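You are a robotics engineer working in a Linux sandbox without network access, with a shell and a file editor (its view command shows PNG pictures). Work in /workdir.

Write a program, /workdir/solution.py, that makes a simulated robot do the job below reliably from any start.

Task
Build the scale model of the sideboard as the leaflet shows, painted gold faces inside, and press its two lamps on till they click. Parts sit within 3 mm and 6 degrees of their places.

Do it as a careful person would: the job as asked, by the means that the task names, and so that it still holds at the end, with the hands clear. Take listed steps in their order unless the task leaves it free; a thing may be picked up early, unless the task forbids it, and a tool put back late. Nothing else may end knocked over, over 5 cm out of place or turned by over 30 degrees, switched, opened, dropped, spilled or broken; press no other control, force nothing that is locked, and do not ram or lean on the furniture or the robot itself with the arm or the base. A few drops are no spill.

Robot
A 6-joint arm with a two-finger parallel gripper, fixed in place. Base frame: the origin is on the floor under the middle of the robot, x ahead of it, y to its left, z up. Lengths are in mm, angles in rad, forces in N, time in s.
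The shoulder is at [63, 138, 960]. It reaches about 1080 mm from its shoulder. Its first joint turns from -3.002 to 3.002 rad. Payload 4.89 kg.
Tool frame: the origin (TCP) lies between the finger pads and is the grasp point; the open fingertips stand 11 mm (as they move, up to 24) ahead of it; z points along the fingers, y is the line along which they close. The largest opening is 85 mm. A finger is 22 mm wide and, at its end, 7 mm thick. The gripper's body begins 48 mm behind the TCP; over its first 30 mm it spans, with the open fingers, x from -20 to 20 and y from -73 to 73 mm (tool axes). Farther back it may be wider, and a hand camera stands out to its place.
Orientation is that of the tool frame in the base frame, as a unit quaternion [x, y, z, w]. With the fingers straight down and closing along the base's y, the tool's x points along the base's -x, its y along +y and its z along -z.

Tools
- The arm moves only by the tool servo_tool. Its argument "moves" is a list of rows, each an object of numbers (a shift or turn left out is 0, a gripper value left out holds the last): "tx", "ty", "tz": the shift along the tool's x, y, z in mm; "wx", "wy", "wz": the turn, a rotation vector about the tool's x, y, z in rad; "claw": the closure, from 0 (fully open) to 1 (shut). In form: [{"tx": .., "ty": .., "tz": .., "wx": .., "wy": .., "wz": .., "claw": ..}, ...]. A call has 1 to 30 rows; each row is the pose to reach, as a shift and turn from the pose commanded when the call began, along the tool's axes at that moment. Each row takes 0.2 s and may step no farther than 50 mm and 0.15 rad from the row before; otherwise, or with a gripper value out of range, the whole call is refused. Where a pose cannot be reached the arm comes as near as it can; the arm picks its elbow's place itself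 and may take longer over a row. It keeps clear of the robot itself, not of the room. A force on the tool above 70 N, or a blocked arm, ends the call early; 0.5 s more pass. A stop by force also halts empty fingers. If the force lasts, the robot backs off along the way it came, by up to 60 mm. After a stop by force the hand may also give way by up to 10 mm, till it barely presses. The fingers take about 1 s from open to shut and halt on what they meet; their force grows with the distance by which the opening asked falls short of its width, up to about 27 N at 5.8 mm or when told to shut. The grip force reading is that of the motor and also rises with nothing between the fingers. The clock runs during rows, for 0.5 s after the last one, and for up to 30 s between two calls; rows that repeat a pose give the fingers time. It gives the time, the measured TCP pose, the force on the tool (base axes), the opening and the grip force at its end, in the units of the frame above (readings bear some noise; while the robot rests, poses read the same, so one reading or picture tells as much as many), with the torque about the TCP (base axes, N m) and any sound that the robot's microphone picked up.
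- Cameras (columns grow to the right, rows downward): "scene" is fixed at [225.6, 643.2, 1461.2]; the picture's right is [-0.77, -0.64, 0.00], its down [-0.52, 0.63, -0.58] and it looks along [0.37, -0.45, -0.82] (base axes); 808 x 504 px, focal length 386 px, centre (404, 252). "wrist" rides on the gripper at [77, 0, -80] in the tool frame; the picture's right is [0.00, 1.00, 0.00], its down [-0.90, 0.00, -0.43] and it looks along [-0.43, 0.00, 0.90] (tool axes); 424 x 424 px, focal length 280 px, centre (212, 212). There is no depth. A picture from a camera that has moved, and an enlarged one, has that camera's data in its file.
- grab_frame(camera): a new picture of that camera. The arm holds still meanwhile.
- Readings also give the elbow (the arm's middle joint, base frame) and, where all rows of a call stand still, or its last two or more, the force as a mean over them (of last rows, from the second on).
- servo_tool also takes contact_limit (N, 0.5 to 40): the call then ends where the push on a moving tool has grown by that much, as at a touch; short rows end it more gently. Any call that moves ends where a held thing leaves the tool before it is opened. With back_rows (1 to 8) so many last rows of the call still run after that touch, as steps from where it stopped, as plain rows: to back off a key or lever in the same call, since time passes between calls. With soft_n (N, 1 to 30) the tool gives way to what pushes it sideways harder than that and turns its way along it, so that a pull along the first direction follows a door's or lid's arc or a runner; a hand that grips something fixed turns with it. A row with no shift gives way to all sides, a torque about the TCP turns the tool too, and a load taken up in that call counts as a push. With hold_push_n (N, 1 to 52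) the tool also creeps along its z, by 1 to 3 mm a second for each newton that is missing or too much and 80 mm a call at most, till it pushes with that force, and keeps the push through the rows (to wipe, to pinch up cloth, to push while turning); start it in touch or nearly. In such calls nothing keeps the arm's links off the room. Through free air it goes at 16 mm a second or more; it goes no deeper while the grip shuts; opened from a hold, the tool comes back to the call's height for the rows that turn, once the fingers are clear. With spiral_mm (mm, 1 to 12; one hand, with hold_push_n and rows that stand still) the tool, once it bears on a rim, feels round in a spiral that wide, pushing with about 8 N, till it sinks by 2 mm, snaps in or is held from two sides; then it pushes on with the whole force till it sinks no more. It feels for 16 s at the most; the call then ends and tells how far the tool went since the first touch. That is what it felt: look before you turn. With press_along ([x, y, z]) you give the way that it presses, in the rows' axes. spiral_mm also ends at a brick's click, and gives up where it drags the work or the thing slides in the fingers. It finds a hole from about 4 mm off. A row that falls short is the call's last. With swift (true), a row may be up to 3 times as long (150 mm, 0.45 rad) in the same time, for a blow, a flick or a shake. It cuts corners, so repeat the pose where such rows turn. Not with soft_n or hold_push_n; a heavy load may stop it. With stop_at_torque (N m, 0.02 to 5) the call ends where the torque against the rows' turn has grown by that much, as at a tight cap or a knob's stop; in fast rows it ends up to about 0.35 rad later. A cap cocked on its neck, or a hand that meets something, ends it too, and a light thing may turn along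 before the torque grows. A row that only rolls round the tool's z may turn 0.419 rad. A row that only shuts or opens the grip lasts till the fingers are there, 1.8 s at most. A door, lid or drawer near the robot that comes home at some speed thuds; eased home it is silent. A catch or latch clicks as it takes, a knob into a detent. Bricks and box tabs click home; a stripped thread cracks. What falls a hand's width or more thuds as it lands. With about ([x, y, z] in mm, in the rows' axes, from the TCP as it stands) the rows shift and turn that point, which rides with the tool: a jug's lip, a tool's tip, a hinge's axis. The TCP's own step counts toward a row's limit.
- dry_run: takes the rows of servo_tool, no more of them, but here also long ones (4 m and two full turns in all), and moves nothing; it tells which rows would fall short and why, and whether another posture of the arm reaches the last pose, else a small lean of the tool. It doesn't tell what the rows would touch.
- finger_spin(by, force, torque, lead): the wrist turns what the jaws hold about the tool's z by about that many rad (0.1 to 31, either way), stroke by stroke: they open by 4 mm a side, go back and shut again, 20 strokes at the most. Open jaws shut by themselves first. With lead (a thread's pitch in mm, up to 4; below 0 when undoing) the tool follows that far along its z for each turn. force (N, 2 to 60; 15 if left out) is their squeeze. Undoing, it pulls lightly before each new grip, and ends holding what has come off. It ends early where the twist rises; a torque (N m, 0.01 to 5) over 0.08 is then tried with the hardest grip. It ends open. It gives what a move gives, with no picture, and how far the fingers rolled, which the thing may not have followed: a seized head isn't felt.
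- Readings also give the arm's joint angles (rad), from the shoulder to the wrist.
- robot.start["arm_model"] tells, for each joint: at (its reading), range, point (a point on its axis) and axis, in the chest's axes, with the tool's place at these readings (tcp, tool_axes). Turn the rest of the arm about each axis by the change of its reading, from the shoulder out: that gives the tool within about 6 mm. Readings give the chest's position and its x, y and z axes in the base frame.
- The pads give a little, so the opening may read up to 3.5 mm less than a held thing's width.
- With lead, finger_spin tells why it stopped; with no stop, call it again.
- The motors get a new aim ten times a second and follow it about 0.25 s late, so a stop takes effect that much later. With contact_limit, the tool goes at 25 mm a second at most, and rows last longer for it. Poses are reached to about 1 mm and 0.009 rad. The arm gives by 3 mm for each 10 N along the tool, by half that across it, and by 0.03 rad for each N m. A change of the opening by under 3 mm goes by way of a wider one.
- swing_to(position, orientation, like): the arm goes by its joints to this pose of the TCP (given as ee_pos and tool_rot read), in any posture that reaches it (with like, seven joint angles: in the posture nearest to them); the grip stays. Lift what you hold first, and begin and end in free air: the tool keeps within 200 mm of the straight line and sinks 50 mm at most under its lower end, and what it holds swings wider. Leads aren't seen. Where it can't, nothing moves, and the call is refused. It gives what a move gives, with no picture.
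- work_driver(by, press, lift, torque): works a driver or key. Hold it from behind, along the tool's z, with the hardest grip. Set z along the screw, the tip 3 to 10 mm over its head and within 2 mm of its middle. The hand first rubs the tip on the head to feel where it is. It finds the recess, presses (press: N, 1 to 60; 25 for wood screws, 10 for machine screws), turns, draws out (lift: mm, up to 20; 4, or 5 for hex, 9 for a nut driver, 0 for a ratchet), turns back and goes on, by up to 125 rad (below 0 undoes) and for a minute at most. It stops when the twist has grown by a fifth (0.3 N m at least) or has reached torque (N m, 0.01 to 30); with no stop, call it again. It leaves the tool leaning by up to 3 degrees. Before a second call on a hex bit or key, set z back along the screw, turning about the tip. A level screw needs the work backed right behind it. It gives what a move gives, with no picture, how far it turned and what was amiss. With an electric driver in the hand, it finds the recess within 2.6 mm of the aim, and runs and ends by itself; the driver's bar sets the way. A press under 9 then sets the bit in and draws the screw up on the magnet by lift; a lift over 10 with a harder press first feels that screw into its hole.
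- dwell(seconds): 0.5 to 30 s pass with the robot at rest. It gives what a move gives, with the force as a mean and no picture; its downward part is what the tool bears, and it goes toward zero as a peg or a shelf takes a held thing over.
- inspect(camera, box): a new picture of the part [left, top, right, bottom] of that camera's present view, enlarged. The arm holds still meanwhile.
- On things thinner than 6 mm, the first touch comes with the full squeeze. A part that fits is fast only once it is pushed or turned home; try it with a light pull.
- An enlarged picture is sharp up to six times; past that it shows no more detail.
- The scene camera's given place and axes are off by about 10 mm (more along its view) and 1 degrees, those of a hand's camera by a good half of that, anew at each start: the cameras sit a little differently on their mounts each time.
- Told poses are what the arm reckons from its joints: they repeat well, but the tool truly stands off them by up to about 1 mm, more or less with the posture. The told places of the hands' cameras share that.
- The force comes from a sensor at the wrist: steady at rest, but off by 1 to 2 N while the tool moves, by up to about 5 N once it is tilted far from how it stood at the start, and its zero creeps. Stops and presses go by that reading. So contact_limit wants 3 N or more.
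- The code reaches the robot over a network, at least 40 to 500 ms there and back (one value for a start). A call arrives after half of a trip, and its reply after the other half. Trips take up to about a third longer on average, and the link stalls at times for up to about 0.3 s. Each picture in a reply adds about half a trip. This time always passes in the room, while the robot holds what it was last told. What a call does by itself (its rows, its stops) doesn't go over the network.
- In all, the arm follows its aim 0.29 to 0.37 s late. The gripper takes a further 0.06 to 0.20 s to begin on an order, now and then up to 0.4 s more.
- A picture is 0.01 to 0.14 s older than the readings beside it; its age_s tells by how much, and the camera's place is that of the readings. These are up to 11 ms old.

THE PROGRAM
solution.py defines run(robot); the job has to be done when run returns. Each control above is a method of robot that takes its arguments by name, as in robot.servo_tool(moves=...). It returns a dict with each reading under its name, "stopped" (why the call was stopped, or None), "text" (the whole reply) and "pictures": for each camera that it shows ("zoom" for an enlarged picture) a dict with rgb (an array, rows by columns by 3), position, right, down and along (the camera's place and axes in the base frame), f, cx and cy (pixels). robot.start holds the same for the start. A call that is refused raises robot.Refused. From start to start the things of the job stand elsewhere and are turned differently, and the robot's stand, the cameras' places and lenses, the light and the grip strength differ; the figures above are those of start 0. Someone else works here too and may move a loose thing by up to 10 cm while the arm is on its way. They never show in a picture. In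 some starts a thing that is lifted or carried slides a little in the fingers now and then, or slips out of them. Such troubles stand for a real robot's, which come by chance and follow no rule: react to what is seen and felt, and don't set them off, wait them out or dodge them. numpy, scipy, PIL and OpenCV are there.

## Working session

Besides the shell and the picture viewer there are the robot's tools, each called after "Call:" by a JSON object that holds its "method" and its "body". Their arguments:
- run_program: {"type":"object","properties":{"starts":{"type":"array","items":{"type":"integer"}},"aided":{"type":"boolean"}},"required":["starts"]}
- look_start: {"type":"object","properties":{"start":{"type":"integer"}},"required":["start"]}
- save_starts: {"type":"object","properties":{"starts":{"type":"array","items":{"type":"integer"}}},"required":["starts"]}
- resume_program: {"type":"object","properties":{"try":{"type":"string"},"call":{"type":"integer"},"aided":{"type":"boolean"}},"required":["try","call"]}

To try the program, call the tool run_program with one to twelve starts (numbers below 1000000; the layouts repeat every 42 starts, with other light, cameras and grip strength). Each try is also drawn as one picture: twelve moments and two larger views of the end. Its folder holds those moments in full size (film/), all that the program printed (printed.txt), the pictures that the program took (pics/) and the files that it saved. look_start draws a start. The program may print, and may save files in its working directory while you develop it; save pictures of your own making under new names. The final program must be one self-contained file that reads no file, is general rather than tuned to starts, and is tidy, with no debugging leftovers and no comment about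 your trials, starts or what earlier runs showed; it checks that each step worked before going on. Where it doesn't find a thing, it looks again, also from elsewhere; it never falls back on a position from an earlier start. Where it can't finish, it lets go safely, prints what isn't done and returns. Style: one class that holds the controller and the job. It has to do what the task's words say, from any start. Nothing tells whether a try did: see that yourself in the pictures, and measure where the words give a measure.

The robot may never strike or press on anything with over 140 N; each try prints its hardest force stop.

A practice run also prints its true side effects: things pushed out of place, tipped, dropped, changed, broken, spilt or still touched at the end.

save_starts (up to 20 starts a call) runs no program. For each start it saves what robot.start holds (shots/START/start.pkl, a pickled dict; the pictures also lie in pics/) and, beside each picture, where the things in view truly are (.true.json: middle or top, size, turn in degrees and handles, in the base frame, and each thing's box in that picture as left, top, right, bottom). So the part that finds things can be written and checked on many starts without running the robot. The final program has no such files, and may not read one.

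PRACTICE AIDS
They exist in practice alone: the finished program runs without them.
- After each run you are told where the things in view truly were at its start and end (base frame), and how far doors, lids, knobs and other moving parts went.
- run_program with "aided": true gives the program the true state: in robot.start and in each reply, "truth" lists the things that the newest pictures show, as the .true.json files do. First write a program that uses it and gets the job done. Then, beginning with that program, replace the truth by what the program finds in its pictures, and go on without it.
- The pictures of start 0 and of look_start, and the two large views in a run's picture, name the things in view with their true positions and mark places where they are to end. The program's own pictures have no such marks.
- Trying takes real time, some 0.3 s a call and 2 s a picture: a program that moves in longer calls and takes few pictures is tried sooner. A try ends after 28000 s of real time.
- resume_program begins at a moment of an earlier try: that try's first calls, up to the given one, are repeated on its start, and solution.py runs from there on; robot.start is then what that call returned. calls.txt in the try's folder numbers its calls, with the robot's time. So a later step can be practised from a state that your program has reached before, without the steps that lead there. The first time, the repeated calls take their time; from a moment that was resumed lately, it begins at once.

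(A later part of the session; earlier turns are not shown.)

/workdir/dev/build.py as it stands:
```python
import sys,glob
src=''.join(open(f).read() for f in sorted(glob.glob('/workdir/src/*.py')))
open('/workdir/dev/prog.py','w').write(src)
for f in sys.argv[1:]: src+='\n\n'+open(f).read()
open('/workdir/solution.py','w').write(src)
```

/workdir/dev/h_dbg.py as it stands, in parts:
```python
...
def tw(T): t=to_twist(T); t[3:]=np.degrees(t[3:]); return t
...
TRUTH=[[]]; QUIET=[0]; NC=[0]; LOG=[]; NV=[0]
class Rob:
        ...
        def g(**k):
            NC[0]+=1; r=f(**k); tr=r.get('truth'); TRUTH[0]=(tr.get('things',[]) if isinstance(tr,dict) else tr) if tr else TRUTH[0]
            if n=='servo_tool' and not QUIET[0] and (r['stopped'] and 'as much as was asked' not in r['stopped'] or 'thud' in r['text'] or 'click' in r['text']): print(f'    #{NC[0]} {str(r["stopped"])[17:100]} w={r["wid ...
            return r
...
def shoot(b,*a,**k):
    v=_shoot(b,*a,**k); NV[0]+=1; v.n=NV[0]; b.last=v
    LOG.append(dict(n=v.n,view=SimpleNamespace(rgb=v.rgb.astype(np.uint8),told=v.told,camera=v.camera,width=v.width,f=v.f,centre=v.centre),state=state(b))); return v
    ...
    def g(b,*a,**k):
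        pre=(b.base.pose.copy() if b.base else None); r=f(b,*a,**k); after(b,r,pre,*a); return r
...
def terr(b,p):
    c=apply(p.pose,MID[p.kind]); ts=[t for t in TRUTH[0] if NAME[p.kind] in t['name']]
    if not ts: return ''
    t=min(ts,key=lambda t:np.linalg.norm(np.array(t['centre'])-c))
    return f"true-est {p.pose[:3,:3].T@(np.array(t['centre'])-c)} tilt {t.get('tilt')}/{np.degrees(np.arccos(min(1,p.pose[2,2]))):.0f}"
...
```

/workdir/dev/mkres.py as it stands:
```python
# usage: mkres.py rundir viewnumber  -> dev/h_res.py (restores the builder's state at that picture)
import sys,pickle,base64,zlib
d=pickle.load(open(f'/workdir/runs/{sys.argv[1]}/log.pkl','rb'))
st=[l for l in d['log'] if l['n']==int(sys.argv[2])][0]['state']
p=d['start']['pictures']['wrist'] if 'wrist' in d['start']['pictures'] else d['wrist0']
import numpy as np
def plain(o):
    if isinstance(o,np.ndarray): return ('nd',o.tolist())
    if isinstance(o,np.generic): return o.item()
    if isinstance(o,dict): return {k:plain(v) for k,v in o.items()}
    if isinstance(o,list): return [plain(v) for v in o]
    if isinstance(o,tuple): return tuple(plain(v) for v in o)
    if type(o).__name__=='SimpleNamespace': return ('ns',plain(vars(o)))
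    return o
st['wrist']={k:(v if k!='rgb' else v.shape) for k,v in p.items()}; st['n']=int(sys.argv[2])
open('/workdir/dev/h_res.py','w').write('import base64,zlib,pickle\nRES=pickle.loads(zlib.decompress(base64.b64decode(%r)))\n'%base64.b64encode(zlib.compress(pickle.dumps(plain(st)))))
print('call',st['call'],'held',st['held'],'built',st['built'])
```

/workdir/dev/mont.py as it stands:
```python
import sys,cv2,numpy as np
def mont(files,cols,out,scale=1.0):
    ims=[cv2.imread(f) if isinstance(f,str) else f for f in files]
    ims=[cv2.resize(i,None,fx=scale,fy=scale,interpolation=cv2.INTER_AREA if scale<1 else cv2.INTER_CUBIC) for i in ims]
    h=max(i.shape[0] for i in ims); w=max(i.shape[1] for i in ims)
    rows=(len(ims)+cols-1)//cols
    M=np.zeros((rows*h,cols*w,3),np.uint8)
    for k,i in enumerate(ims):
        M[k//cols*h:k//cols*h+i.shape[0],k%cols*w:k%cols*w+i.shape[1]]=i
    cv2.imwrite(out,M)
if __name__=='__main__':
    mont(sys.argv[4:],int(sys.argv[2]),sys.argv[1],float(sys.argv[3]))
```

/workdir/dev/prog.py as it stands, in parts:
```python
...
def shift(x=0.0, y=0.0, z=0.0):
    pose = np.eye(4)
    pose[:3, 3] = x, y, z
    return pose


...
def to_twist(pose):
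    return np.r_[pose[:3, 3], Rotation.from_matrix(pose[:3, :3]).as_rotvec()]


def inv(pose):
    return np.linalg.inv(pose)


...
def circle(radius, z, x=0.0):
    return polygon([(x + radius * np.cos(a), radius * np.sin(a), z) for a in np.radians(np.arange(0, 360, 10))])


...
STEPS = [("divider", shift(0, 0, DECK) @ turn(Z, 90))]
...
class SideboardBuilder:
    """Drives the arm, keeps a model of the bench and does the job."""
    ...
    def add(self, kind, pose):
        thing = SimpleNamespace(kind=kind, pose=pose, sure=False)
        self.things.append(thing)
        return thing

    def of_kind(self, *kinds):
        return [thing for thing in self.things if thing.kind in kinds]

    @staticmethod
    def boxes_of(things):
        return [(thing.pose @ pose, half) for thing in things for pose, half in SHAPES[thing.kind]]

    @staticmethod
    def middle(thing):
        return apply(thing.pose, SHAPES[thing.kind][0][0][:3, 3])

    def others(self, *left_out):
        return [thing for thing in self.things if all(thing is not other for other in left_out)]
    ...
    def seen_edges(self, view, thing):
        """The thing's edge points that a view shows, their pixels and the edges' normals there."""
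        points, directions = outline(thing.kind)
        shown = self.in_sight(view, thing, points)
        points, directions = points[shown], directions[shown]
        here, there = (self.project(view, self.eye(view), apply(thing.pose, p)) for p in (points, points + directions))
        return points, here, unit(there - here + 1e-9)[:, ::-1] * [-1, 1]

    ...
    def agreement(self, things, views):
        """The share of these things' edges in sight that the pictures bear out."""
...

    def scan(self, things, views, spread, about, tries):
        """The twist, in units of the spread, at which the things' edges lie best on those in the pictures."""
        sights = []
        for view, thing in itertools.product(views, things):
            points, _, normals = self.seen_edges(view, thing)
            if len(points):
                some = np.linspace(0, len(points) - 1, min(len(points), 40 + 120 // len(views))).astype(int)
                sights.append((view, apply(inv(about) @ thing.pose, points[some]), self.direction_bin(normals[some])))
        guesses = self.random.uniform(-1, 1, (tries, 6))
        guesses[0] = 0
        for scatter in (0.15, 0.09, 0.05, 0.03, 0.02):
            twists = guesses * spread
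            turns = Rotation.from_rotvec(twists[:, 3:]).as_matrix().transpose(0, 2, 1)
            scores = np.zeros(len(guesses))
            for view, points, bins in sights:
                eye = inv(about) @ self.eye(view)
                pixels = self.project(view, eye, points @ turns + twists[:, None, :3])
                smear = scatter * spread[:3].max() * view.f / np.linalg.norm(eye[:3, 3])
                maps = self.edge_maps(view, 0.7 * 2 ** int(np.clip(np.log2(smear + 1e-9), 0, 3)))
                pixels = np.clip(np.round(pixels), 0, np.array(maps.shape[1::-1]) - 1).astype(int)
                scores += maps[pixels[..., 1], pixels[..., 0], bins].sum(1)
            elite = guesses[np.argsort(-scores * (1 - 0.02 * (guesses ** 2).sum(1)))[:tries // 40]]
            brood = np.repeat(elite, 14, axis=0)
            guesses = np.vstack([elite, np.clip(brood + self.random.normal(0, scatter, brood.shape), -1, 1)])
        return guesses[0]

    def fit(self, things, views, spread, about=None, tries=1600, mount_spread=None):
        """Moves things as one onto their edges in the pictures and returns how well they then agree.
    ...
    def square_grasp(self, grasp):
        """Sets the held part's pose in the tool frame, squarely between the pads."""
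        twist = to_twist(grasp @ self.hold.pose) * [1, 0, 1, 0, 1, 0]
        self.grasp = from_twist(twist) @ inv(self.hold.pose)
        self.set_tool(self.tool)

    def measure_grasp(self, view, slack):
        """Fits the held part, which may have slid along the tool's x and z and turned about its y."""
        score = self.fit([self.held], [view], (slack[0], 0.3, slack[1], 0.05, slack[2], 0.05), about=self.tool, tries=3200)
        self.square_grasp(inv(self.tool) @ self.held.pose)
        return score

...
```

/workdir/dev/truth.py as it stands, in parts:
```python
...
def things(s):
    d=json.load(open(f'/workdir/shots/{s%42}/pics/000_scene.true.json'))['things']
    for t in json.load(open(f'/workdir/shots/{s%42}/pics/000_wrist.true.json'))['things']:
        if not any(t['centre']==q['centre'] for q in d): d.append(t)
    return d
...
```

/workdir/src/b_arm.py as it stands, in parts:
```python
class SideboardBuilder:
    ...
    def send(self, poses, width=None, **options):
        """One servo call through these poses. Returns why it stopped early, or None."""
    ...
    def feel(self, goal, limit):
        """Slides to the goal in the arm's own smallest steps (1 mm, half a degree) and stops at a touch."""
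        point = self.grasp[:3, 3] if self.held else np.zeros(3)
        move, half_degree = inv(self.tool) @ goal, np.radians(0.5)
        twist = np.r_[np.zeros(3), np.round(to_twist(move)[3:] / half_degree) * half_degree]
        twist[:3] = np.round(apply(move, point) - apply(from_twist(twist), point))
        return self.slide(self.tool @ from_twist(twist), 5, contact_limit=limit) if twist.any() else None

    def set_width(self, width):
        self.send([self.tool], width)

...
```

```bash
cd /workdir && sed -n '16,150p' runs/017_start6/printed.txt | sed 's/np.float64//g; s/array//g; s/  */ /g' | cut -c1-150
```

```text
 study v17 divider True [0.7, 0.51] [ 159.4 -168.5 10.9 170.7 98. ]
divider #38 ((49.0), ([ 0. , 18.4, 41.3]), (-0.67), 4.2, 'base')
 pre v18 0.69 [ 159.5 -168.3 10.9 170.8 98. ]
 grasp v19 #44 0.67 [-0.7 0.3 -0. ] true-est [-0.9 -0.3 -1. ] tilt 98/98
 grasp v20 #48 0.59 [-0.3 1.3 -1.9] true-est [0. 1.9 0.3] tilt 0/2
 grasp v21 #50 0.60 [-0.2 1.1 -1.5] true-est [0. 1.3 0.2] tilt 2/1
 grasp v22 #52 0.59 [-0.2 1.1 -1.5] true-est [0.1 1.4 0.1] tilt 1/0
 grasp v23 #54 0.54 [-0.3 1. -1.3] true-est [-0. 1.2 0.3] tilt 1/0
 grasp v24 #56 0.55 [-0.3 1. -1.1] true-est [ 0.2 0.8 -0. ] tilt 0/0
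 home #58 -0.5 [ 1. -0. -0.5 -1.6 0.3 1. ] False
 seated v25 True [0.55, 0.77] [ 0.8 0.9 -0.7 1.2 -0.3 -0. ] true-est [0.1 0.7 0.2] tilt 0/1 t 128.9
end panel #62 (5, ([ 0. , 0. , 64.4]), (-1.0), 0.0, 'base')
 pre v26 0.75 [229.9 84.6 15.8 89.7 0.1]
 grasp v27 #70 0.64 [ 0.1 -0.6 0.2] true-est [ 0.4 -0.2 -0.2] tilt 0/0
 grasp v28 #75 0.59 [ 0.1 -0.6 0.2] true-est [1. 0.4 0.3] tilt 0/0
 grasp v29 #77 0.55 [ 0.1 -0.5 0.2] true-est [ 0.3 0.7 -0.5] tilt 0/0
 home #78 -0.4 [-0.4 0.2 -0.4 0. 0.2 -0. ] False
 seated v30 True [0.55, 0.66] [ 0.2 -0.1 -0.7 0.6 -0.3 0.2] true-est [0.8 1.4 0.2] tilt 0/1 t 166.9
end panel #82 (5, ([ 2.1, 0. , 64.2]), (-0.99), 1.1, 'base')
 pre v31 0.60 [350.2 85.2 16. -90.1 0. ]
 grasp v32 #90 0.58 [-0.9 -0.1 0.3] true-est [ 0.2 0.5 -0.4] tilt 0/0
 grasp v33 #95 0.67 [-0.9 -0.1 0.3] true-est [-0.7 -0.6 -0.4] tilt 0/0
 grasp v34 #97 0.48 [-0.9 -0.1 0.3] true-est [-1.2 -0.2 -0.3] tilt 1/1
 home #98 -0.3 [-0. -0.6 -0.3 -0.3 0.4 0.1] False
 seated v35 True [0.48, 0.78] [-0.2 0.4 -1.3 0.1 -0.2 -0.2] true-est [-0.4 -1.6 0.8] tilt 0/0 t 205.7
shelf #102 (45, ([ 0., 0., 18.]), (-1.0), -2.0, 'base')
 pre v36 0.61 [239.2 -39.4 14.4 -90.7 0.4]
 grasp v37 #110 0.67 [-0.5 1.2 0.1] true-est [-0.1 1. -0.4] tilt 0/0
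 grasp v38 #114 0.85 [-0.7 1.3 0.3] true-est [-0.6 -0.5 0.1] tilt 19/18
 grasp v39 #116 0.82 [-0.7 1.2 0.4] true-est [ 0.5 -0.5 0.4] tilt 18/18
 grasp v40 #121 0.84 [-0.6 1. 0.5] true-est [ 0.1 -0.6 -0.2] tilt 0/0
 home #122 0.0 [-0.3 -0.3 0. -0. 0.2 0.1] False
 seated v41 True [0.84, 0.88] [-0.3 0.4 -1.2 0. 0.2 0.4] true-est [ 0.5 -1.2 0.3] tilt 0/0 t 249.2
shelf #127 (45, ([ 0., 0., 18.]), (-1.0), -2.0, 'base')
 pre v42 0.67 [334.9 -40.2 13.8 -90.1 0.6]
 grasp v43 #135 0.81 [-0.3 0.2 -0.2] true-est [-0.2 0.2 1.3] tilt 1/1
 grasp v44 #138 0.82 [-0.5 -0.3 0.5] true-est [0.2 0. 0.8] tilt 19/19
 grasp v45 #140 0.84 [-0.5 -0.3 0.6] true-est [ 0. -0.6 -0. ] tilt 18/18
 grasp v46 #145 0.78 [-0.5 -0.5 0.6] true-est [ 0.2 -0. -0. ] tilt 1/0
 grasp v47 #147 0.78 [-0.8 -0.9 1. ] true-est [ 0.4 -0.3 -0.5] tilt 1/0
 grasp v48 #149 0.75 [-1. -0.6 0.9] true-est [-0.3 -0.1 -0.3] tilt 1/0
 home #150 0.2 [ 0.9 0.2 0.2 0.1 0.1 -0.1] False
 seated v49 True [0.75, 0.86] [-0.3 1. -0.9 0.3 0.4 -0. ] true-est [ 0.2 -1. -0. ] tilt 0/1 t 292.7
back panel #155 (5, ([42. , 0. , 64.4]), (-1.0), 0.0, 'base')
 pre v50 0.91 [ 0.1 129.3 15.9 -179.9 0.3]
 grasp v51 #162 0.62 [ 0.7 -0.1 0.1] true-est [-1.8 0.9 -0.4] tilt 0/0
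 grasp v52 #165 0.46 [0.7 1.4 0.1] true-est [-1.1 0.7 1.8] tilt 0/0
 grasp v53 #167 0.47 [0.7 1.2 0.1] true-est [-1.1 0.3 1.6] tilt 0/0
 grasp v54 #169 0.46 [0.7 0.8 0.1] true-est [-1. 0.7 1.1] tilt 0/1
 #171 it sank and bears again, or is held from two sides; the commanded pose is now the w=4.9 []
 home #171 -1.4 [ 0.5 0.5 -1.4 -0.5 -0.1 0. ] False
 seated v55 True [0.46, 0.64] [-0.2 0.5 -0.5 0.6 -0.1 0.2] true-est [-0.8 1. 0. ] tilt 0/1 t 328.7
left door #176 (5, ([ 0. , 0. , 64.4]), (-1.0), 0.0, 'base')
 pre v56 0.77 [-270.3 29.7 16.2 -0.2 0.1]
 grasp v57 #183 0.72 [-0.1 0.7 -0.4] true-est [ 0.3 -0.2 -0.7] tilt 0/0
 grasp v58 #186 0.69 [-0.1 7.7 -0.4] true-est [ 0.3 -0.1 -0.9] tilt 0/0
 grasp v59 #188 0.73 [-0.1 7.9 -0.4] true-est [ 0.5 -0.6 -0.5] tilt 0/0
 grasp v60 #190 0.47 [-0.1 7.2 -0.4] true-est [ 0.4 -0.5 -1.3] tilt 0/0
 grasp v61 #192 0.44 [-0.1 7.6 -0.4] true-est [ 0.5 -0.2 -0.7] tilt 0/0
 grasp v62 #194 0.68 [-0.1 7.7 -0.4] true-est [ 0.4 0.1 -0.7] tilt 0/0
 home #195 0.6 [ 0.3 -0.4 0.6 0.1 -0.3 0.3] False
 seated v63 True [0.68, 0.8] [-0.2 0.2 -0.4 0.6 0. -0.1] true-est [ 0.7 -1.4 -0.1] tilt 0/1 t 362.9
left door #200 (5, ([ 0. , 0. , 64.4]), (-1.0), 0.0, 'base')
 pre v64 0.66 [-335.4 109.7 16.3 -0.3 0.1]
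 grasp v65 #207 0.55 [-0.8 0.6 0.2] true-est [-0.3 -0.2 0.3] tilt 0/0
 grasp v66 #210 0.73 [-0.8 2.3 0.2] true-est [ 0.7 -0.4 -2.5] tilt 0/0
 grasp v67 #212 0.75 [-0.8 4.6 0.2] true-est [ 0.9 -0.2 -0.5] tilt 0/0
 grasp v68 #214 0.62 [-0.8 4.7 0.2] true-est [ 0.4 -0.8 -0.3] tilt 0/0
 grasp v69 #216 0.72 [-0.8 4.7 0.2] true-est [ 0.5 0. -0.1] tilt 0/0
 grasp v70 #218 0.64 [-0.8 4.7 0.2] true-est [-0.1 -0.6 0.1] tilt 0/0
 grasp v71 #220 0.73 [-0.8 4.7 0.2] true-est [ 0.2 -0. 0.4] tilt 1/0
 home #222 -0.9 [-0.6 -0.4 -0.9 -0.6 -0. -0.1] False
 seated v72 True [0.73, 0.79] [ 0. 0.2 -0.2 0.6 0.1 -0.2] true-est [ 0.8 -1.2 -0.2] tilt 0/1 t 417.5
right door #227 (5, ([ 0. , 0. , 64.4]), (-1.0), 0.0, 'base')
 pre v73 0.69 [-240.2 109.6 16.3 0.1 0.1]
 grasp v74 #234 0.64 [-0.4 0.1 -0.1] true-est [ 0.7 -0.7 -0.7] tilt 0/0
 grasp v75 #237 0.70 [-0.4 -1. -0.1] true-est [ 0.4 -0.7 -1.9] tilt 0/0
 grasp v76 #239 0.71 [-0.4 -1.1 -0.1] true-est [ 0.4 -0.8 -1.9] tilt 0/0
 grasp v77 #241 0.60 [-0.4 0.2 -0.1] true-est [-0.1 -0.5 -0.8] tilt 0/0
 home #242 0.6 [ 0.1 -0.6 0.6 -0.3 0.1 0.1] False
 seated v78 True [0.6, 0.78] [ 0.1 -0.4 0.2 0.6 -0. 0.1] true-est [ 0.6 -0. -0.6] tilt 0/1 t 449.2
right door #247 (5, ([ 0. , 0. , 64.4]), (-1.0), 0.0, 'base')
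 pre v79 0.74 [-370.4 29.8 16.3 -0.1 0.1]
 grasp v80 #254 0.64 [-0.3 -0.6 -0.2] true-est [ 0.5 0.1 -0.8] tilt 0/0
 grasp v81 #257 0.70 [-0.3 3.9 -0.2] true-est [ 0.6 -0.5 -2.7] tilt 0/0
 grasp v82 #259 0.72 [-0.3 5. -0.2] true-est [ 0.4 -0.4 -1.6] tilt 1/0
 grasp v83 #261 0.59 [-0.3 5.3 -0.2] true-est [ 0.7 -0.1 -1.2] tilt 1/0
 home #262 0.7 [ 0.4 -0.6 0.7 0.1 0.1 0. ] False
 seated v84 True [0.59, 0.76] [-0.2 -0.1 -0.2 0.6 0.2 0.1] true-est [ 0.4 -0.9 -0.2] tilt 0/1 t 481.8
top #267 (60, ([-40. , 0. , 19.9]), (-1.0), 0.0, 'base')
 pre v85 0.57 [ -34. -122.7 8.8 8.1 0.1]
 grasp v86 #273 0.49 [0.1 0. 0.2] true-est [ 0.1 -0.7 0.3] tilt 0/0
 #275 : the held thing left the tool; the commanded pose is now the measured one w=0.0 []
the part slipped out of the fingers; trying again
 study v88 top False [0.49, 0.11] [-16.6 -90.6 151.5 20.7 6.7]
 study v91 top True [0.14, 0.55] [ -39. -115.2 8.6 -7.2 0.2]
top #288 (60, ([40. , 0. , 19.9]), (-1.0), 0.0, 'base')
 pre v92 0.57 [ -39. -115. 8.6 -7.1 0.2]
 grasp v93 #294 0.51 [-0.3 0.3 -0.1] true-est [ 1.1 -0.8 0.5] tilt 0/0
 grasp v94 #297 0.52 [0. 0.7 0.3] true-est [1. 0. 0.3] tilt 1/0
 grasp v95 #299 0.52 [-0. 0.7 0.4] true-est [ 0.5 -1. 0.3] tilt 0/0
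 home #300 -0.0 [ 0.3 -0.6 -0. -0.1 -0.5 0.4] False
 seated v96 True [0.52, 0.57] [-0.2 -0.7 0.7 0.2 -0.1 0.3] true-est [ 1.3 -0.1 -0.6] tilt 0/0 t 546.0
lamp #305 (44.0, ([ 2.2, -0.6, 84.9]), (-0.98), 1.5, 'base')
 pre v97 0.77 [-259.5 163.8 0.5 -63. 0.5]
 grasp v98 #311 0.56 [-0.3 0.3 -0.2] true-est [ 0.2 1.4 -1. ] tilt 0/1
 grasp v99 #314 0.59 [-0.5 0.3 0.3] true-est [ 0.8 1.1 -0.9] tilt 1/0
 grasp v100 #316 0.68 [-0.5 0.4 0.3] true-est [ 0.3 0.6 -0.6] tilt 0/0
 home #318 1.7 [-0.6 -0.5 1.7 -0.2 0.2 -0.1] False
 seated v101 False [0.68, 0.84] [-0.5 -1. 2.1 -0. 0.2 0. ] true-est [-0.4 1. -1.5] tilt 0/0 t 590.9
lamp #322 (44.0, ([ 0. , 0. , 85.1]), (-1.0), 0.0, 'base')
 pre v102 0.82 [ 91.9 1.3 121.1 -90. 0.2]
 grasp v103 #328 0.63 [ 0.6 0.8 -0.2] true-est [ 0.3 1.1 -1.5] tilt 0/0
 grasp v104 #331 0.79 [ 0.3 1.4 -0.2] true-est [ 0.4 0.1 -0.8] tilt 0/0
 grasp v105 #333 0.80 [ 0.3 1.4 -0.2] true-est [ 0.8 -0.1 -0.6] tilt 0/0
 grasp v106 #335 0.78 [ 0.3 1.4 -0.3] true-est [ 0.3 -0.3 -1.5] tilt 0/0
 home #337 9.6 [ 0.8 -0.9 9.6 -0.1 0. -0.2] False
 grasp v107 #340 0.78 [ 0.3 1.4 -0.4] true-est [ 1. 0.4 -0.9] tilt 0/0
 grasp v108 #342 0.78 [ 0.3 1.4 -0.4] true-est [ 1.3 0.6 -1.1] tilt 0/0
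 grasp v109 #344 0.78 [ 0.3 1.4 -0.4] true-est [ 0.9 0.3 -1. ] tilt 0/0
 home #346 9.6 [ 0.7 0.2 9.6 0.1 0.1 -0.1] False
 grasp v110 #348 0.77 [ 0.3 1.4 -0.3] true-est [ 1.1 0.5 -1. ] tilt 1/0
 grasp v111 #350 0.78 [ 0.3 1.4 -0.4] true-est [ 0.7 0.3 -0.9] tilt 0/0
 grasp v112 #352 0.78 [ 0.3 1.4 -0.4] true-est [ 0.5 0.3 -1. ] tilt 0/0
 grasp v113 #354 0.79 [ 0.3 1.4 -0.4] true-est [ 1.3 0.5 -0.7] tilt 1/0
 home #356 9.7 [ 0.3 0.1 9.7 0.2 -0.1 0.1] False
 grasp v114 #359 0.79 [ 0.3 1.3 -0.3] true-est [ 1.2 0.7 -1. ] tilt 0/0
 grasp v115 #361 0.78 [ 0.3 1.4 -0.3] true-est [ 0.5 0.3 -1. ] tilt 0/0
 grasp v116 #363 0.79 [ 0.3 1.3 -0.3] true-est [ 1.5 0.1 -0.9] tilt 0/0
 grasp v117 #365 0.79 [ 0.3 1.3 -0.3] true-est [ 0.8 -0. -0.6] tilt 0/0
 home #367 9.7 [-0. 1. 9.7 0.1 -0.1 0.2] False
the lamp does not go in; trying again
lamp #368 (44.0, ([ 0. , 0. , 85.1]), (-1.0), 0.0, 'base')
 grasp v118 #370 0.77 [ 0.3 1.3 -0.4] true-est [ 1.1 0.5 -1. ] tilt 0/0
 grasp v119 #372 0.78 [ 0.3 1.3 -0.5] true-est [ 1.1 0.3 -1.2] tilt 0/0
```

```bash
cd /workdir
python3 dev/mkres.py 017_start6 100 && cat > dev/x1.py <<'E'
def experiment(b):
    np.set_printoptions(precision=2)
    part=b.held; goal=b.base.pose@STEPS[-2][1]
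    QUIET[0]=1
    def show(n):
        r=b.reading; print(n,tw(inv(goal)@part.pose)[:3],r['force'],r['stopped'],[(k,v) for k,v in r.items() if k not in 't ee_pos tool_rot force wrist_torque width grip_force elbow stopped text pictures truth'.split() and 'chest' not in k and 'joint' not in k])
    b.feel(b.tool@shift(z=16),6); show('f6')
    for f in (10,15,20,25,30,35,40):
        b.send([b.tool]*8,hold_push_n=f); show(f)
    print(b.reading['text'])
    b.set_width(56); b.shoot(part); print(terr(b,part),[t for t in TRUTH[0] if 'lamp' in t['name'] or 'top' in t['name']])
E
python3 dev/build.py dev/h_res.py dev/h_dbg.py dev/x1.py
```

```text
call 316 held [18] built [1, 19, 11, 12, 15, 14, 13, 7, 9, 10, 8, 16]
```

Call:
{"method": "resume_program", "body": {"try": "017_start6", "call": 316, "aided": true}}

```text
start 6: the program ran to its end; ended at 586 s after 10 calls; force stops 0; side effects: none; picture: runs/018_start6/film.png
truly, at the start (base frame, mm): model end panel middle [861.0, 384.0, 782.0], turned 45.0 degrees; model end panel middle [949.0, 295.0, 782.0], turned -135.0 degrees; model divider middle [654.0, 268.0, 747.0], turned 126.0 degrees; model shelf middle [781.0, 288.0, 757.0], turned 44.0 degrees; model shelf middle [849.0, 219.0, 757.0], turned 45.0 degrees; long model panel middle [732.0, 576.0, 782.0], turned -45.0 degrees; left-hand model door middle [470.0, 696.0, 782.0], turned -45.0 degrees; left-hand model door middle [480.0, 798.0, 782.0], turned -45.0 degrees; right-hand model door middle [399.0, 767.0, 782.0], turned -45.0 degrees; right-hand model door middle [547.0, 731.0, 782.0], turned -45.0 degrees; model top middle [529.0, 422.0, 751.0], turned -37.0 degrees; model lamp middle [347.0, 610.0, 784.0], turned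 49.0 degrees; model lamp middle [573.0, 783.0, 784.0], turned 102.0 degrees; model base middle [640.0, 484.0, 766.0], turned -45.0 degrees
truly, at the end (base frame, mm): model end panel middle [554.0, 571.0, 818.0], turned -135.0 degrees; model end panel middle [727.0, 396.0, 818.0], turned 45.0 degrees; model shelf middle [686.0, 440.0, 821.0], turned 134.0 degrees; long model panel middle [661.0, 505.0, 818.0], turned -45.0 degrees; left-hand model door middle [551.0, 532.0, 818.0], turned -45.0 degrees; left-hand model door middle [642.0, 441.0, 818.0], turned -45.0 degrees; right-hand model door middle [688.0, 396.0, 818.0], turned -45.0 degrees; right-hand model door middle [597.0, 487.0, 818.0], turned -45.0 degrees; model top middle [644.0, 484.0, 857.0], turned -44.0 degrees; model lamp middle [347.0, 610.0, 784.0], turned 49.0 degrees; model lamp middle [710.0, 420.0, 904.0], turned 74.0 degrees; model base middle [640.0, 484.0, 766.0], turned -45.0 degrees; leaflet middle [815.0, 752.0, 873.0], turned -45.0 degrees
f6 [0.2  2.34 1.8 ] [-0.7, 0.9, 0.7] stopped in row 4: the force on the tool changed by as much as was asked; the commanded pose now lies on the row's line, as far along as the tool got [('heard', 'snap'), ('stopped in row 4', "the force on the tool changed by as much as was asked; the commanded pose now lies on the row's line, as far along as the tool got")]
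10 [0.2  2.34 1.8 ] [-2.0, 0.4, 8.9] None [('mean force', [-2.29, 0.29, 8.2])]
15 [0.2  2.34 1.8 ] [-1.9, 0.5, 14.1] None [('mean force', [-2.34, 0.06, 13.74])]
20 [0.2  2.34 1.8 ] [-3.2, 0.0, 19.3] None [('mean force', [-3.26, -0.28, 18.75])]
25 [0.2  2.34 1.8 ] [-4.2, -0.5, 24.4] None [('mean force', [-4.23, -0.45, 23.64])]
30 [2.37 7.36 0.27] [-4.3, -0.9, 29.0] None [('mean force', [-4.84, -0.68, 28.15])]
35 [ 3.01  9.41 -8.63] [-4.1, -0.4, 28.6] None [('mean force', [-4.6, -0.54, 29.38])]
40 [  4.07  12.65 -23.83] [-5.8, -2.7, 32.2] None [('mean force', [-4.85, -1.77, 29.87])]
t: 583.6
ee_pos: [714.0, 422.9, 920.4]
tool_rot: [-0.255, 0.96, 0.03, 0.112]
force: [-5.8, -2.7, 32.2]
mean force: [-4.85, -1.77, 29.87]
wrist_torque: [-0.06, -0.11, 0.01]
width: 43.2
grip_force: 33.9
joint angles: [0.393, 0.654, 0.0, 1.349, 2.232, 1.541, -0.126]
elbow: [296.2, 105.0, 1296.9]
joints allow a turn about the tool's z of: [3.142, -2.793]
chest position: [-0.7, -0.5, 960.1]
chest axes: [[1.0, 0.0, 0.0009], [0.0, 1.0, 0.0005], [-0.0009, -0.0005, 1.0]]
true-est [ 7.36 -0.95 24.11] tilt 0/1 [{'name': 'model top', 'centre': [644.0, 484.0, 857.0], 'size': [258.0, 60.0, 21.0], 'yaw': -44.0, 'tilt': 0, 'foot_top_z': [846.0, 867.0]}, {'name': 'model lamp', 'centre': [347.0, 610.0, 784.0], 'size': [44.0, 44.0, 88.0], 'yaw': 49.0, 'tilt': 0, 'foot_top_z': [740.0, 828.0]}, {'name': 'model lamp', 'centre': [710.0, 420.0, 904.0], 'size': [44.0, 44.0, 88.0], 'yaw': 74.0, 'tilt': 0, 'foot_top_z': [860.0, 948.0]}]
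cpu 0 calls 326 pics 101
```

```bash
cd /workdir
cd runs/017_start6 && python3 ../../dev/mont.py /tmp/m.png 3 0.7 v065*.jpg v066*.jpg v067*.jpg v075*.jpg v081*.jpg v052*.jpg
```

```text
(no output)
```

View /tmp/m.png

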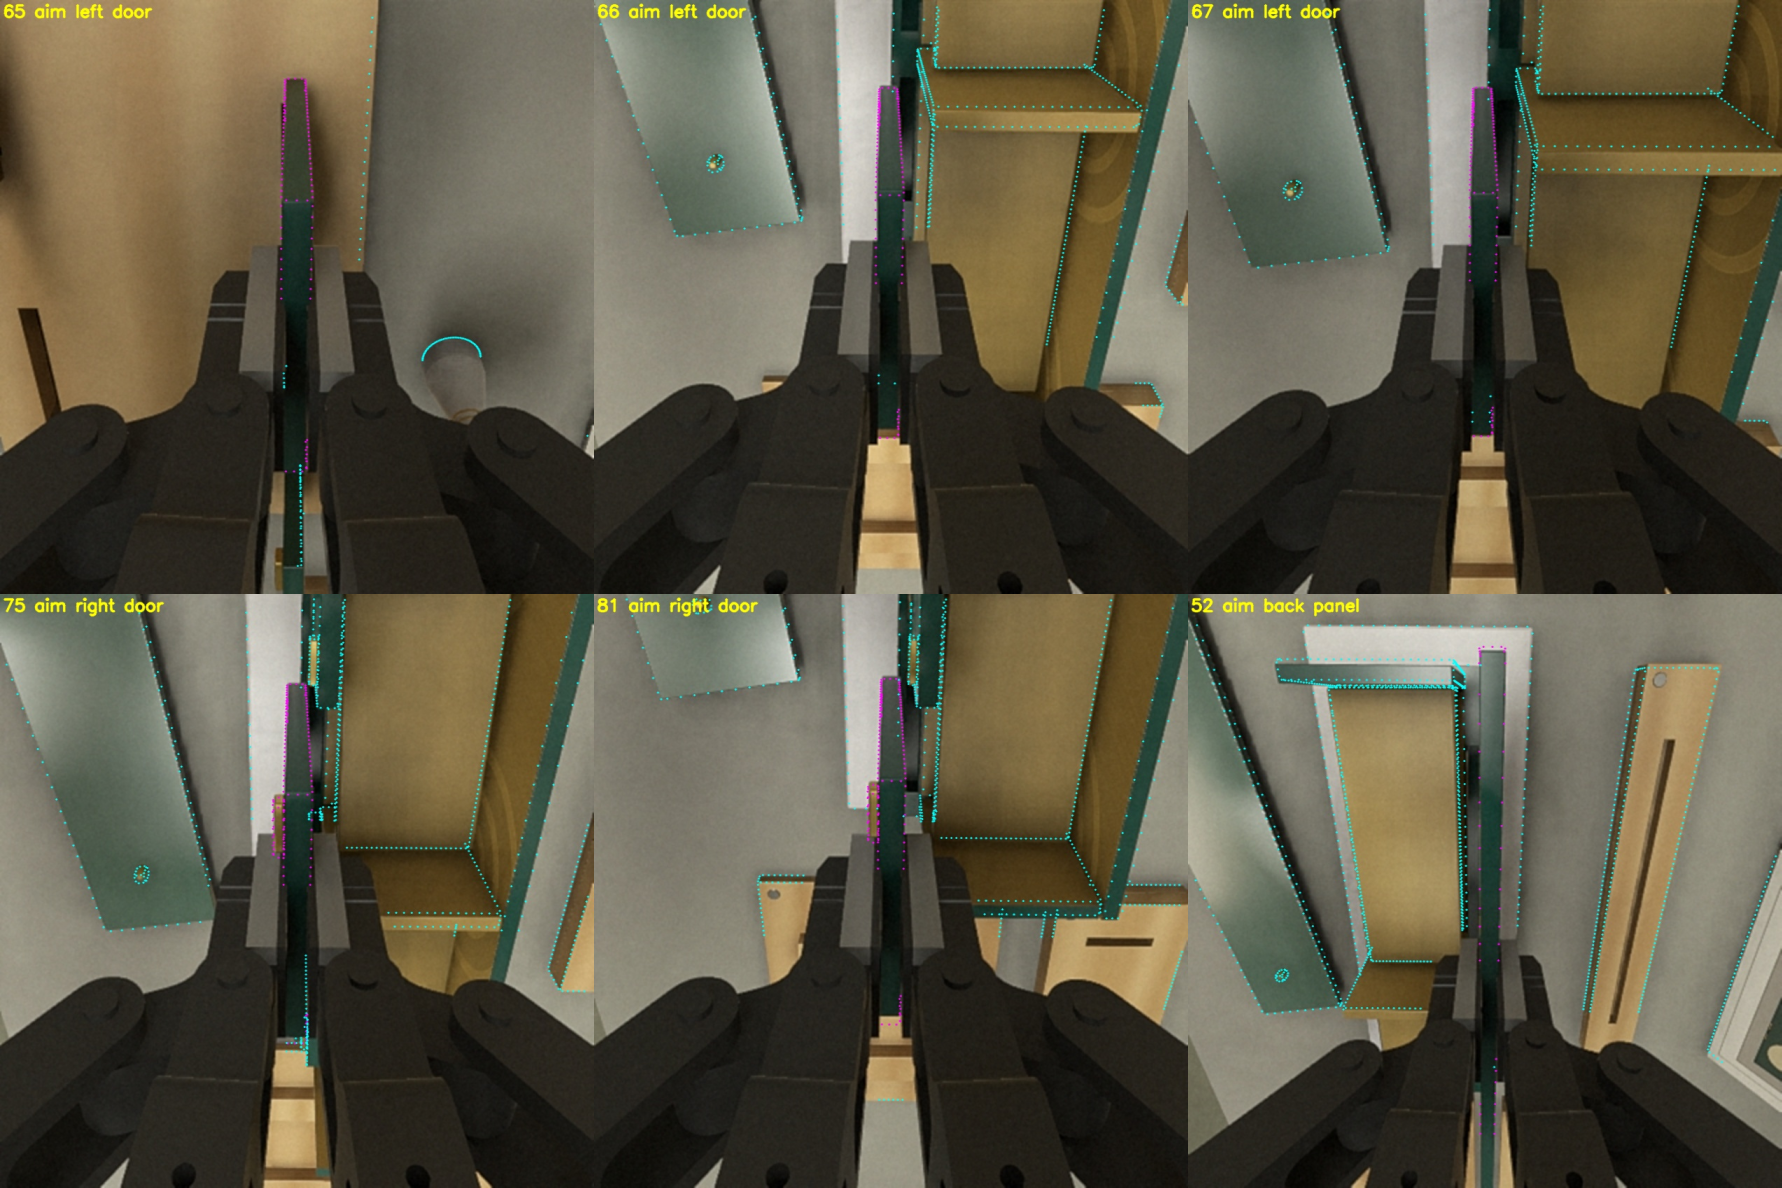

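```bash
cd /workdir && python3 - <<'E'
s=open('src/d_fit.py').read()
s=s.replace('''    def scan(self, things''','''    def rarity(self, normals):
        """Weights that let a few edge points count against many that all run another way."""
        alike = (np.abs(normals @ normals.T) > 0.9).mean(1)
        return np.minimum(0.5 / alike, 4) ** 0.75

    def scan(self, things''')
s=s.replace('''                some = np.linspace(0, len(points) - 1, min(len(points), 40 + 120 // len(views))).astype(int)
''','''                weights = np.cumsum(self.rarity(normals))
                some = np.searchsorted(weights, np.linspace(0, weights[-1], min(len(points), 40 + 120 // len(views))))
''')
s=s.replace("    def rarity(self, normals)","    @staticmethod\n    def rarity(normals)")
open('src/d_fit.py','w').write(s)
E
python3 dev/build.py dev/h_dbg.py
cat > dev/off.py <<'E'
import sys,pickle,numpy as np,cv2
sys.path.insert(0,'/workdir/dev')
from prog import *
np.set_printoptions(precision=1,suppress=True,linewidth=170)
def tw(T): t=to_twist(T); t[3:]=np.degrees(t[3:]); return t
_c={}
def load(run):
    if run not in _c: _c.clear(); _c[run]=pickle.load(open(f'/workdir/runs/{run}/log.pkl','rb'))
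    return _c[run]
def view(run,n):
    l=[l for l in load(run)['log'] if l['n']==n][0]; v=SimpleNamespace(**vars(l['view'])); v.rgb=v.rgb.astype(np.float32); return v
def at(run,n):
    d=load(run); l=[l for l in d['log'] if l['n']==n][0]; st=l['state']
    b=SideboardBuilder(SimpleNamespace(start=d['start'])); b.things=[]
    for k,p,s in st['things']: b.add(k,p).sure=s
    b.bench=b.things[0]; b.base=b.things[1] if len(b.things)>1 else None; b.mount_error=st['mount']; b.white=st['white']; b.tool=st['tool']; b.grasp=st['grasp']; b.hold=st['hold']; b.width=l['view'].width
    b.held=b.things[st['held'][0]] if st['held'] else None; b.built=[b.things[i] for i in st['built']]; b.slots=[(b.of_kind(k)[0],s) for k,s in st['slots']]; b.bare_spots=st['bare']
    b.truth=l.get('truth')
    return b,view(run,n)
def ov(b,view,things,label='',S=2):
    im=cv2.resize(np.clip(view.rgb[...,::-1],0,255).astype(np.uint8),None,fx=S,fy=S,interpolation=cv2.INTER_CUBIC)
    for t in things:
        if t.kind=='bench': continue
        _,px,_=b.seen_edges(view,t)
        for x,y in (px+0.5)*S-0.5: cv2.circle(im,(int(x*16),int(y*16)),14,(255,0,255) if t is things[0] else (255,255,0),-1,cv2.LINE_AA,4)
    cv2.putText(im,label,(4,24),cv2.FONT_HERSHEY_SIMPLEX,0.8,(0,255,255),2,cv2.LINE_AA); return im
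E
cat > /tmp/t.py <<'E'
import sys; sys.path.insert(0,'/workdir/dev')
from off import *
for grp in ([28,29],[33,34],[52,53,54],[58,59,60,61,62],[66,67,68,69,70,71],[75,76,77],[81,82,83]):
    out=[]
    for n in grp:
        r=[]
        for sl in ((0.05,12,0.05),(1.5,12,0.05)):
            b,v=at('017_start6',n); g=tw(b.grasp@b.hold.pose); b.square_grasp(shift(g[0])@inv(b.hold.pose))
            b.measure_grasp(v,sl); r+=list(tw(b.grasp@b.hold.pose)[[0,2]])
        out.append(np.array(r[1:]))
    print(grp[0],*out)
print('base-only fits')
for n in (20,25,28,30,33,35,38,41,44,49,52,55,58,63,66,72,75,78,81,84,94,96,99,101):
    b,v=at('017_start6',n); p=b.base.pose; a=b.agreement([b.base],[v]); s=b.fit([b.base],[v],(4,4,.05,.01,.01,1)); print(n,'%.2f %.2f'%(a,s),tw(inv(p)@b.base.pose)[[0,1,5]],end=' | ')
E
python3 /tmp/t.py
```

```text
28 [-0.5  0.3 -0.7] [-0.5  0.3 -0.7]
33 [-0.  -0.8 -0.2] [-0.  -0.8 -0.1]
52 [ 3.7  0.  -0.2] [0.6 0.1 0.1] [-1.8 -0.  -0.9]
58 [ 7.7 -0.6  7.9] [ 6.8 -0.6  8. ] [ 6.9 -0.6  8.1] [5.3 0.7 3.3] [ 6.9 -0.2  7. ]
66 [ 4.8 -0.2  2. ] [ 4.8 -0.7  4.7] [ 4.8 -1.1  5.1] [ 4.9 -0.6  4.7] [ 4.9 -0.7  4.8] [ 4.8 -1.   5. ]
75 [ 0.1 -0.7  0.6] [ 0.1 -0.5  0.4] [ 0.3 -0.6  0.6]
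81 [ 5.9 -0.3  5.9] [ 5.4 -0.4  5.9] [ 5.9 -0.7  6.3]
base-only fits
20 0.57 0.72 [ 0.6 -0.5  0.1] | 25 0.67 0.86 [ 0.3 -0.6 -0.2] | 28 0.84 0.87 [ 0.  -0.4 -0.1] | 30 0.64 0.85 [ 0.4 -0.6 -0.2] | 33 0.71 0.87 [ 0.2 -0.3 -0.2] | 35 0.31 0.89 [ 0.6 -1.  -0.2] | 38 0.55 0.68 [ 0.7 -0.5 -0.2] | 41 0.63 0.67 [ 0.2 -0.8 -0.2] | 44 0.57 0.59 [ 0.  -0.5 -0.1] | 49 0.55 0.74 [ 0.3 -0.6 -0.2] | 52 0.80 0.75 [ 0.2 -0.7 -0.2] | 55 0.53 0.70 [ 0.3 -0.7 -0.2] | 58 0.75 0.77 [ 0.3 -0.5 -0.2] | 63 0.63 0.67 [ 0.1 -0.7 -0.2] | 66 0.51 0.72 [ 0.2 -0.6 -0.1] | 72 0.58 0.73 [ 0.1 -0.6 -0.3] | 75 0.60 0.64 [ 1.1 -0.4 -0.2] | 78 0.66 0.62 [-0.  -0.8 -0.2] | 81 0.50 0.62 [ 0.2 -0.4 -0.1] | 84 0.70 0.71 [-0.1 -0.8 -0.2] | 94 0.56 0.62 [-0.1 -0.2 -0.3] | 96 0.74 0.82 [ 0.  -0.5 -0.2] | 99 0.13 0.13 [-0.1  0.  -0. ] | 101 0.46 0.46 [-0.  -0.4 -0.1] | 
```

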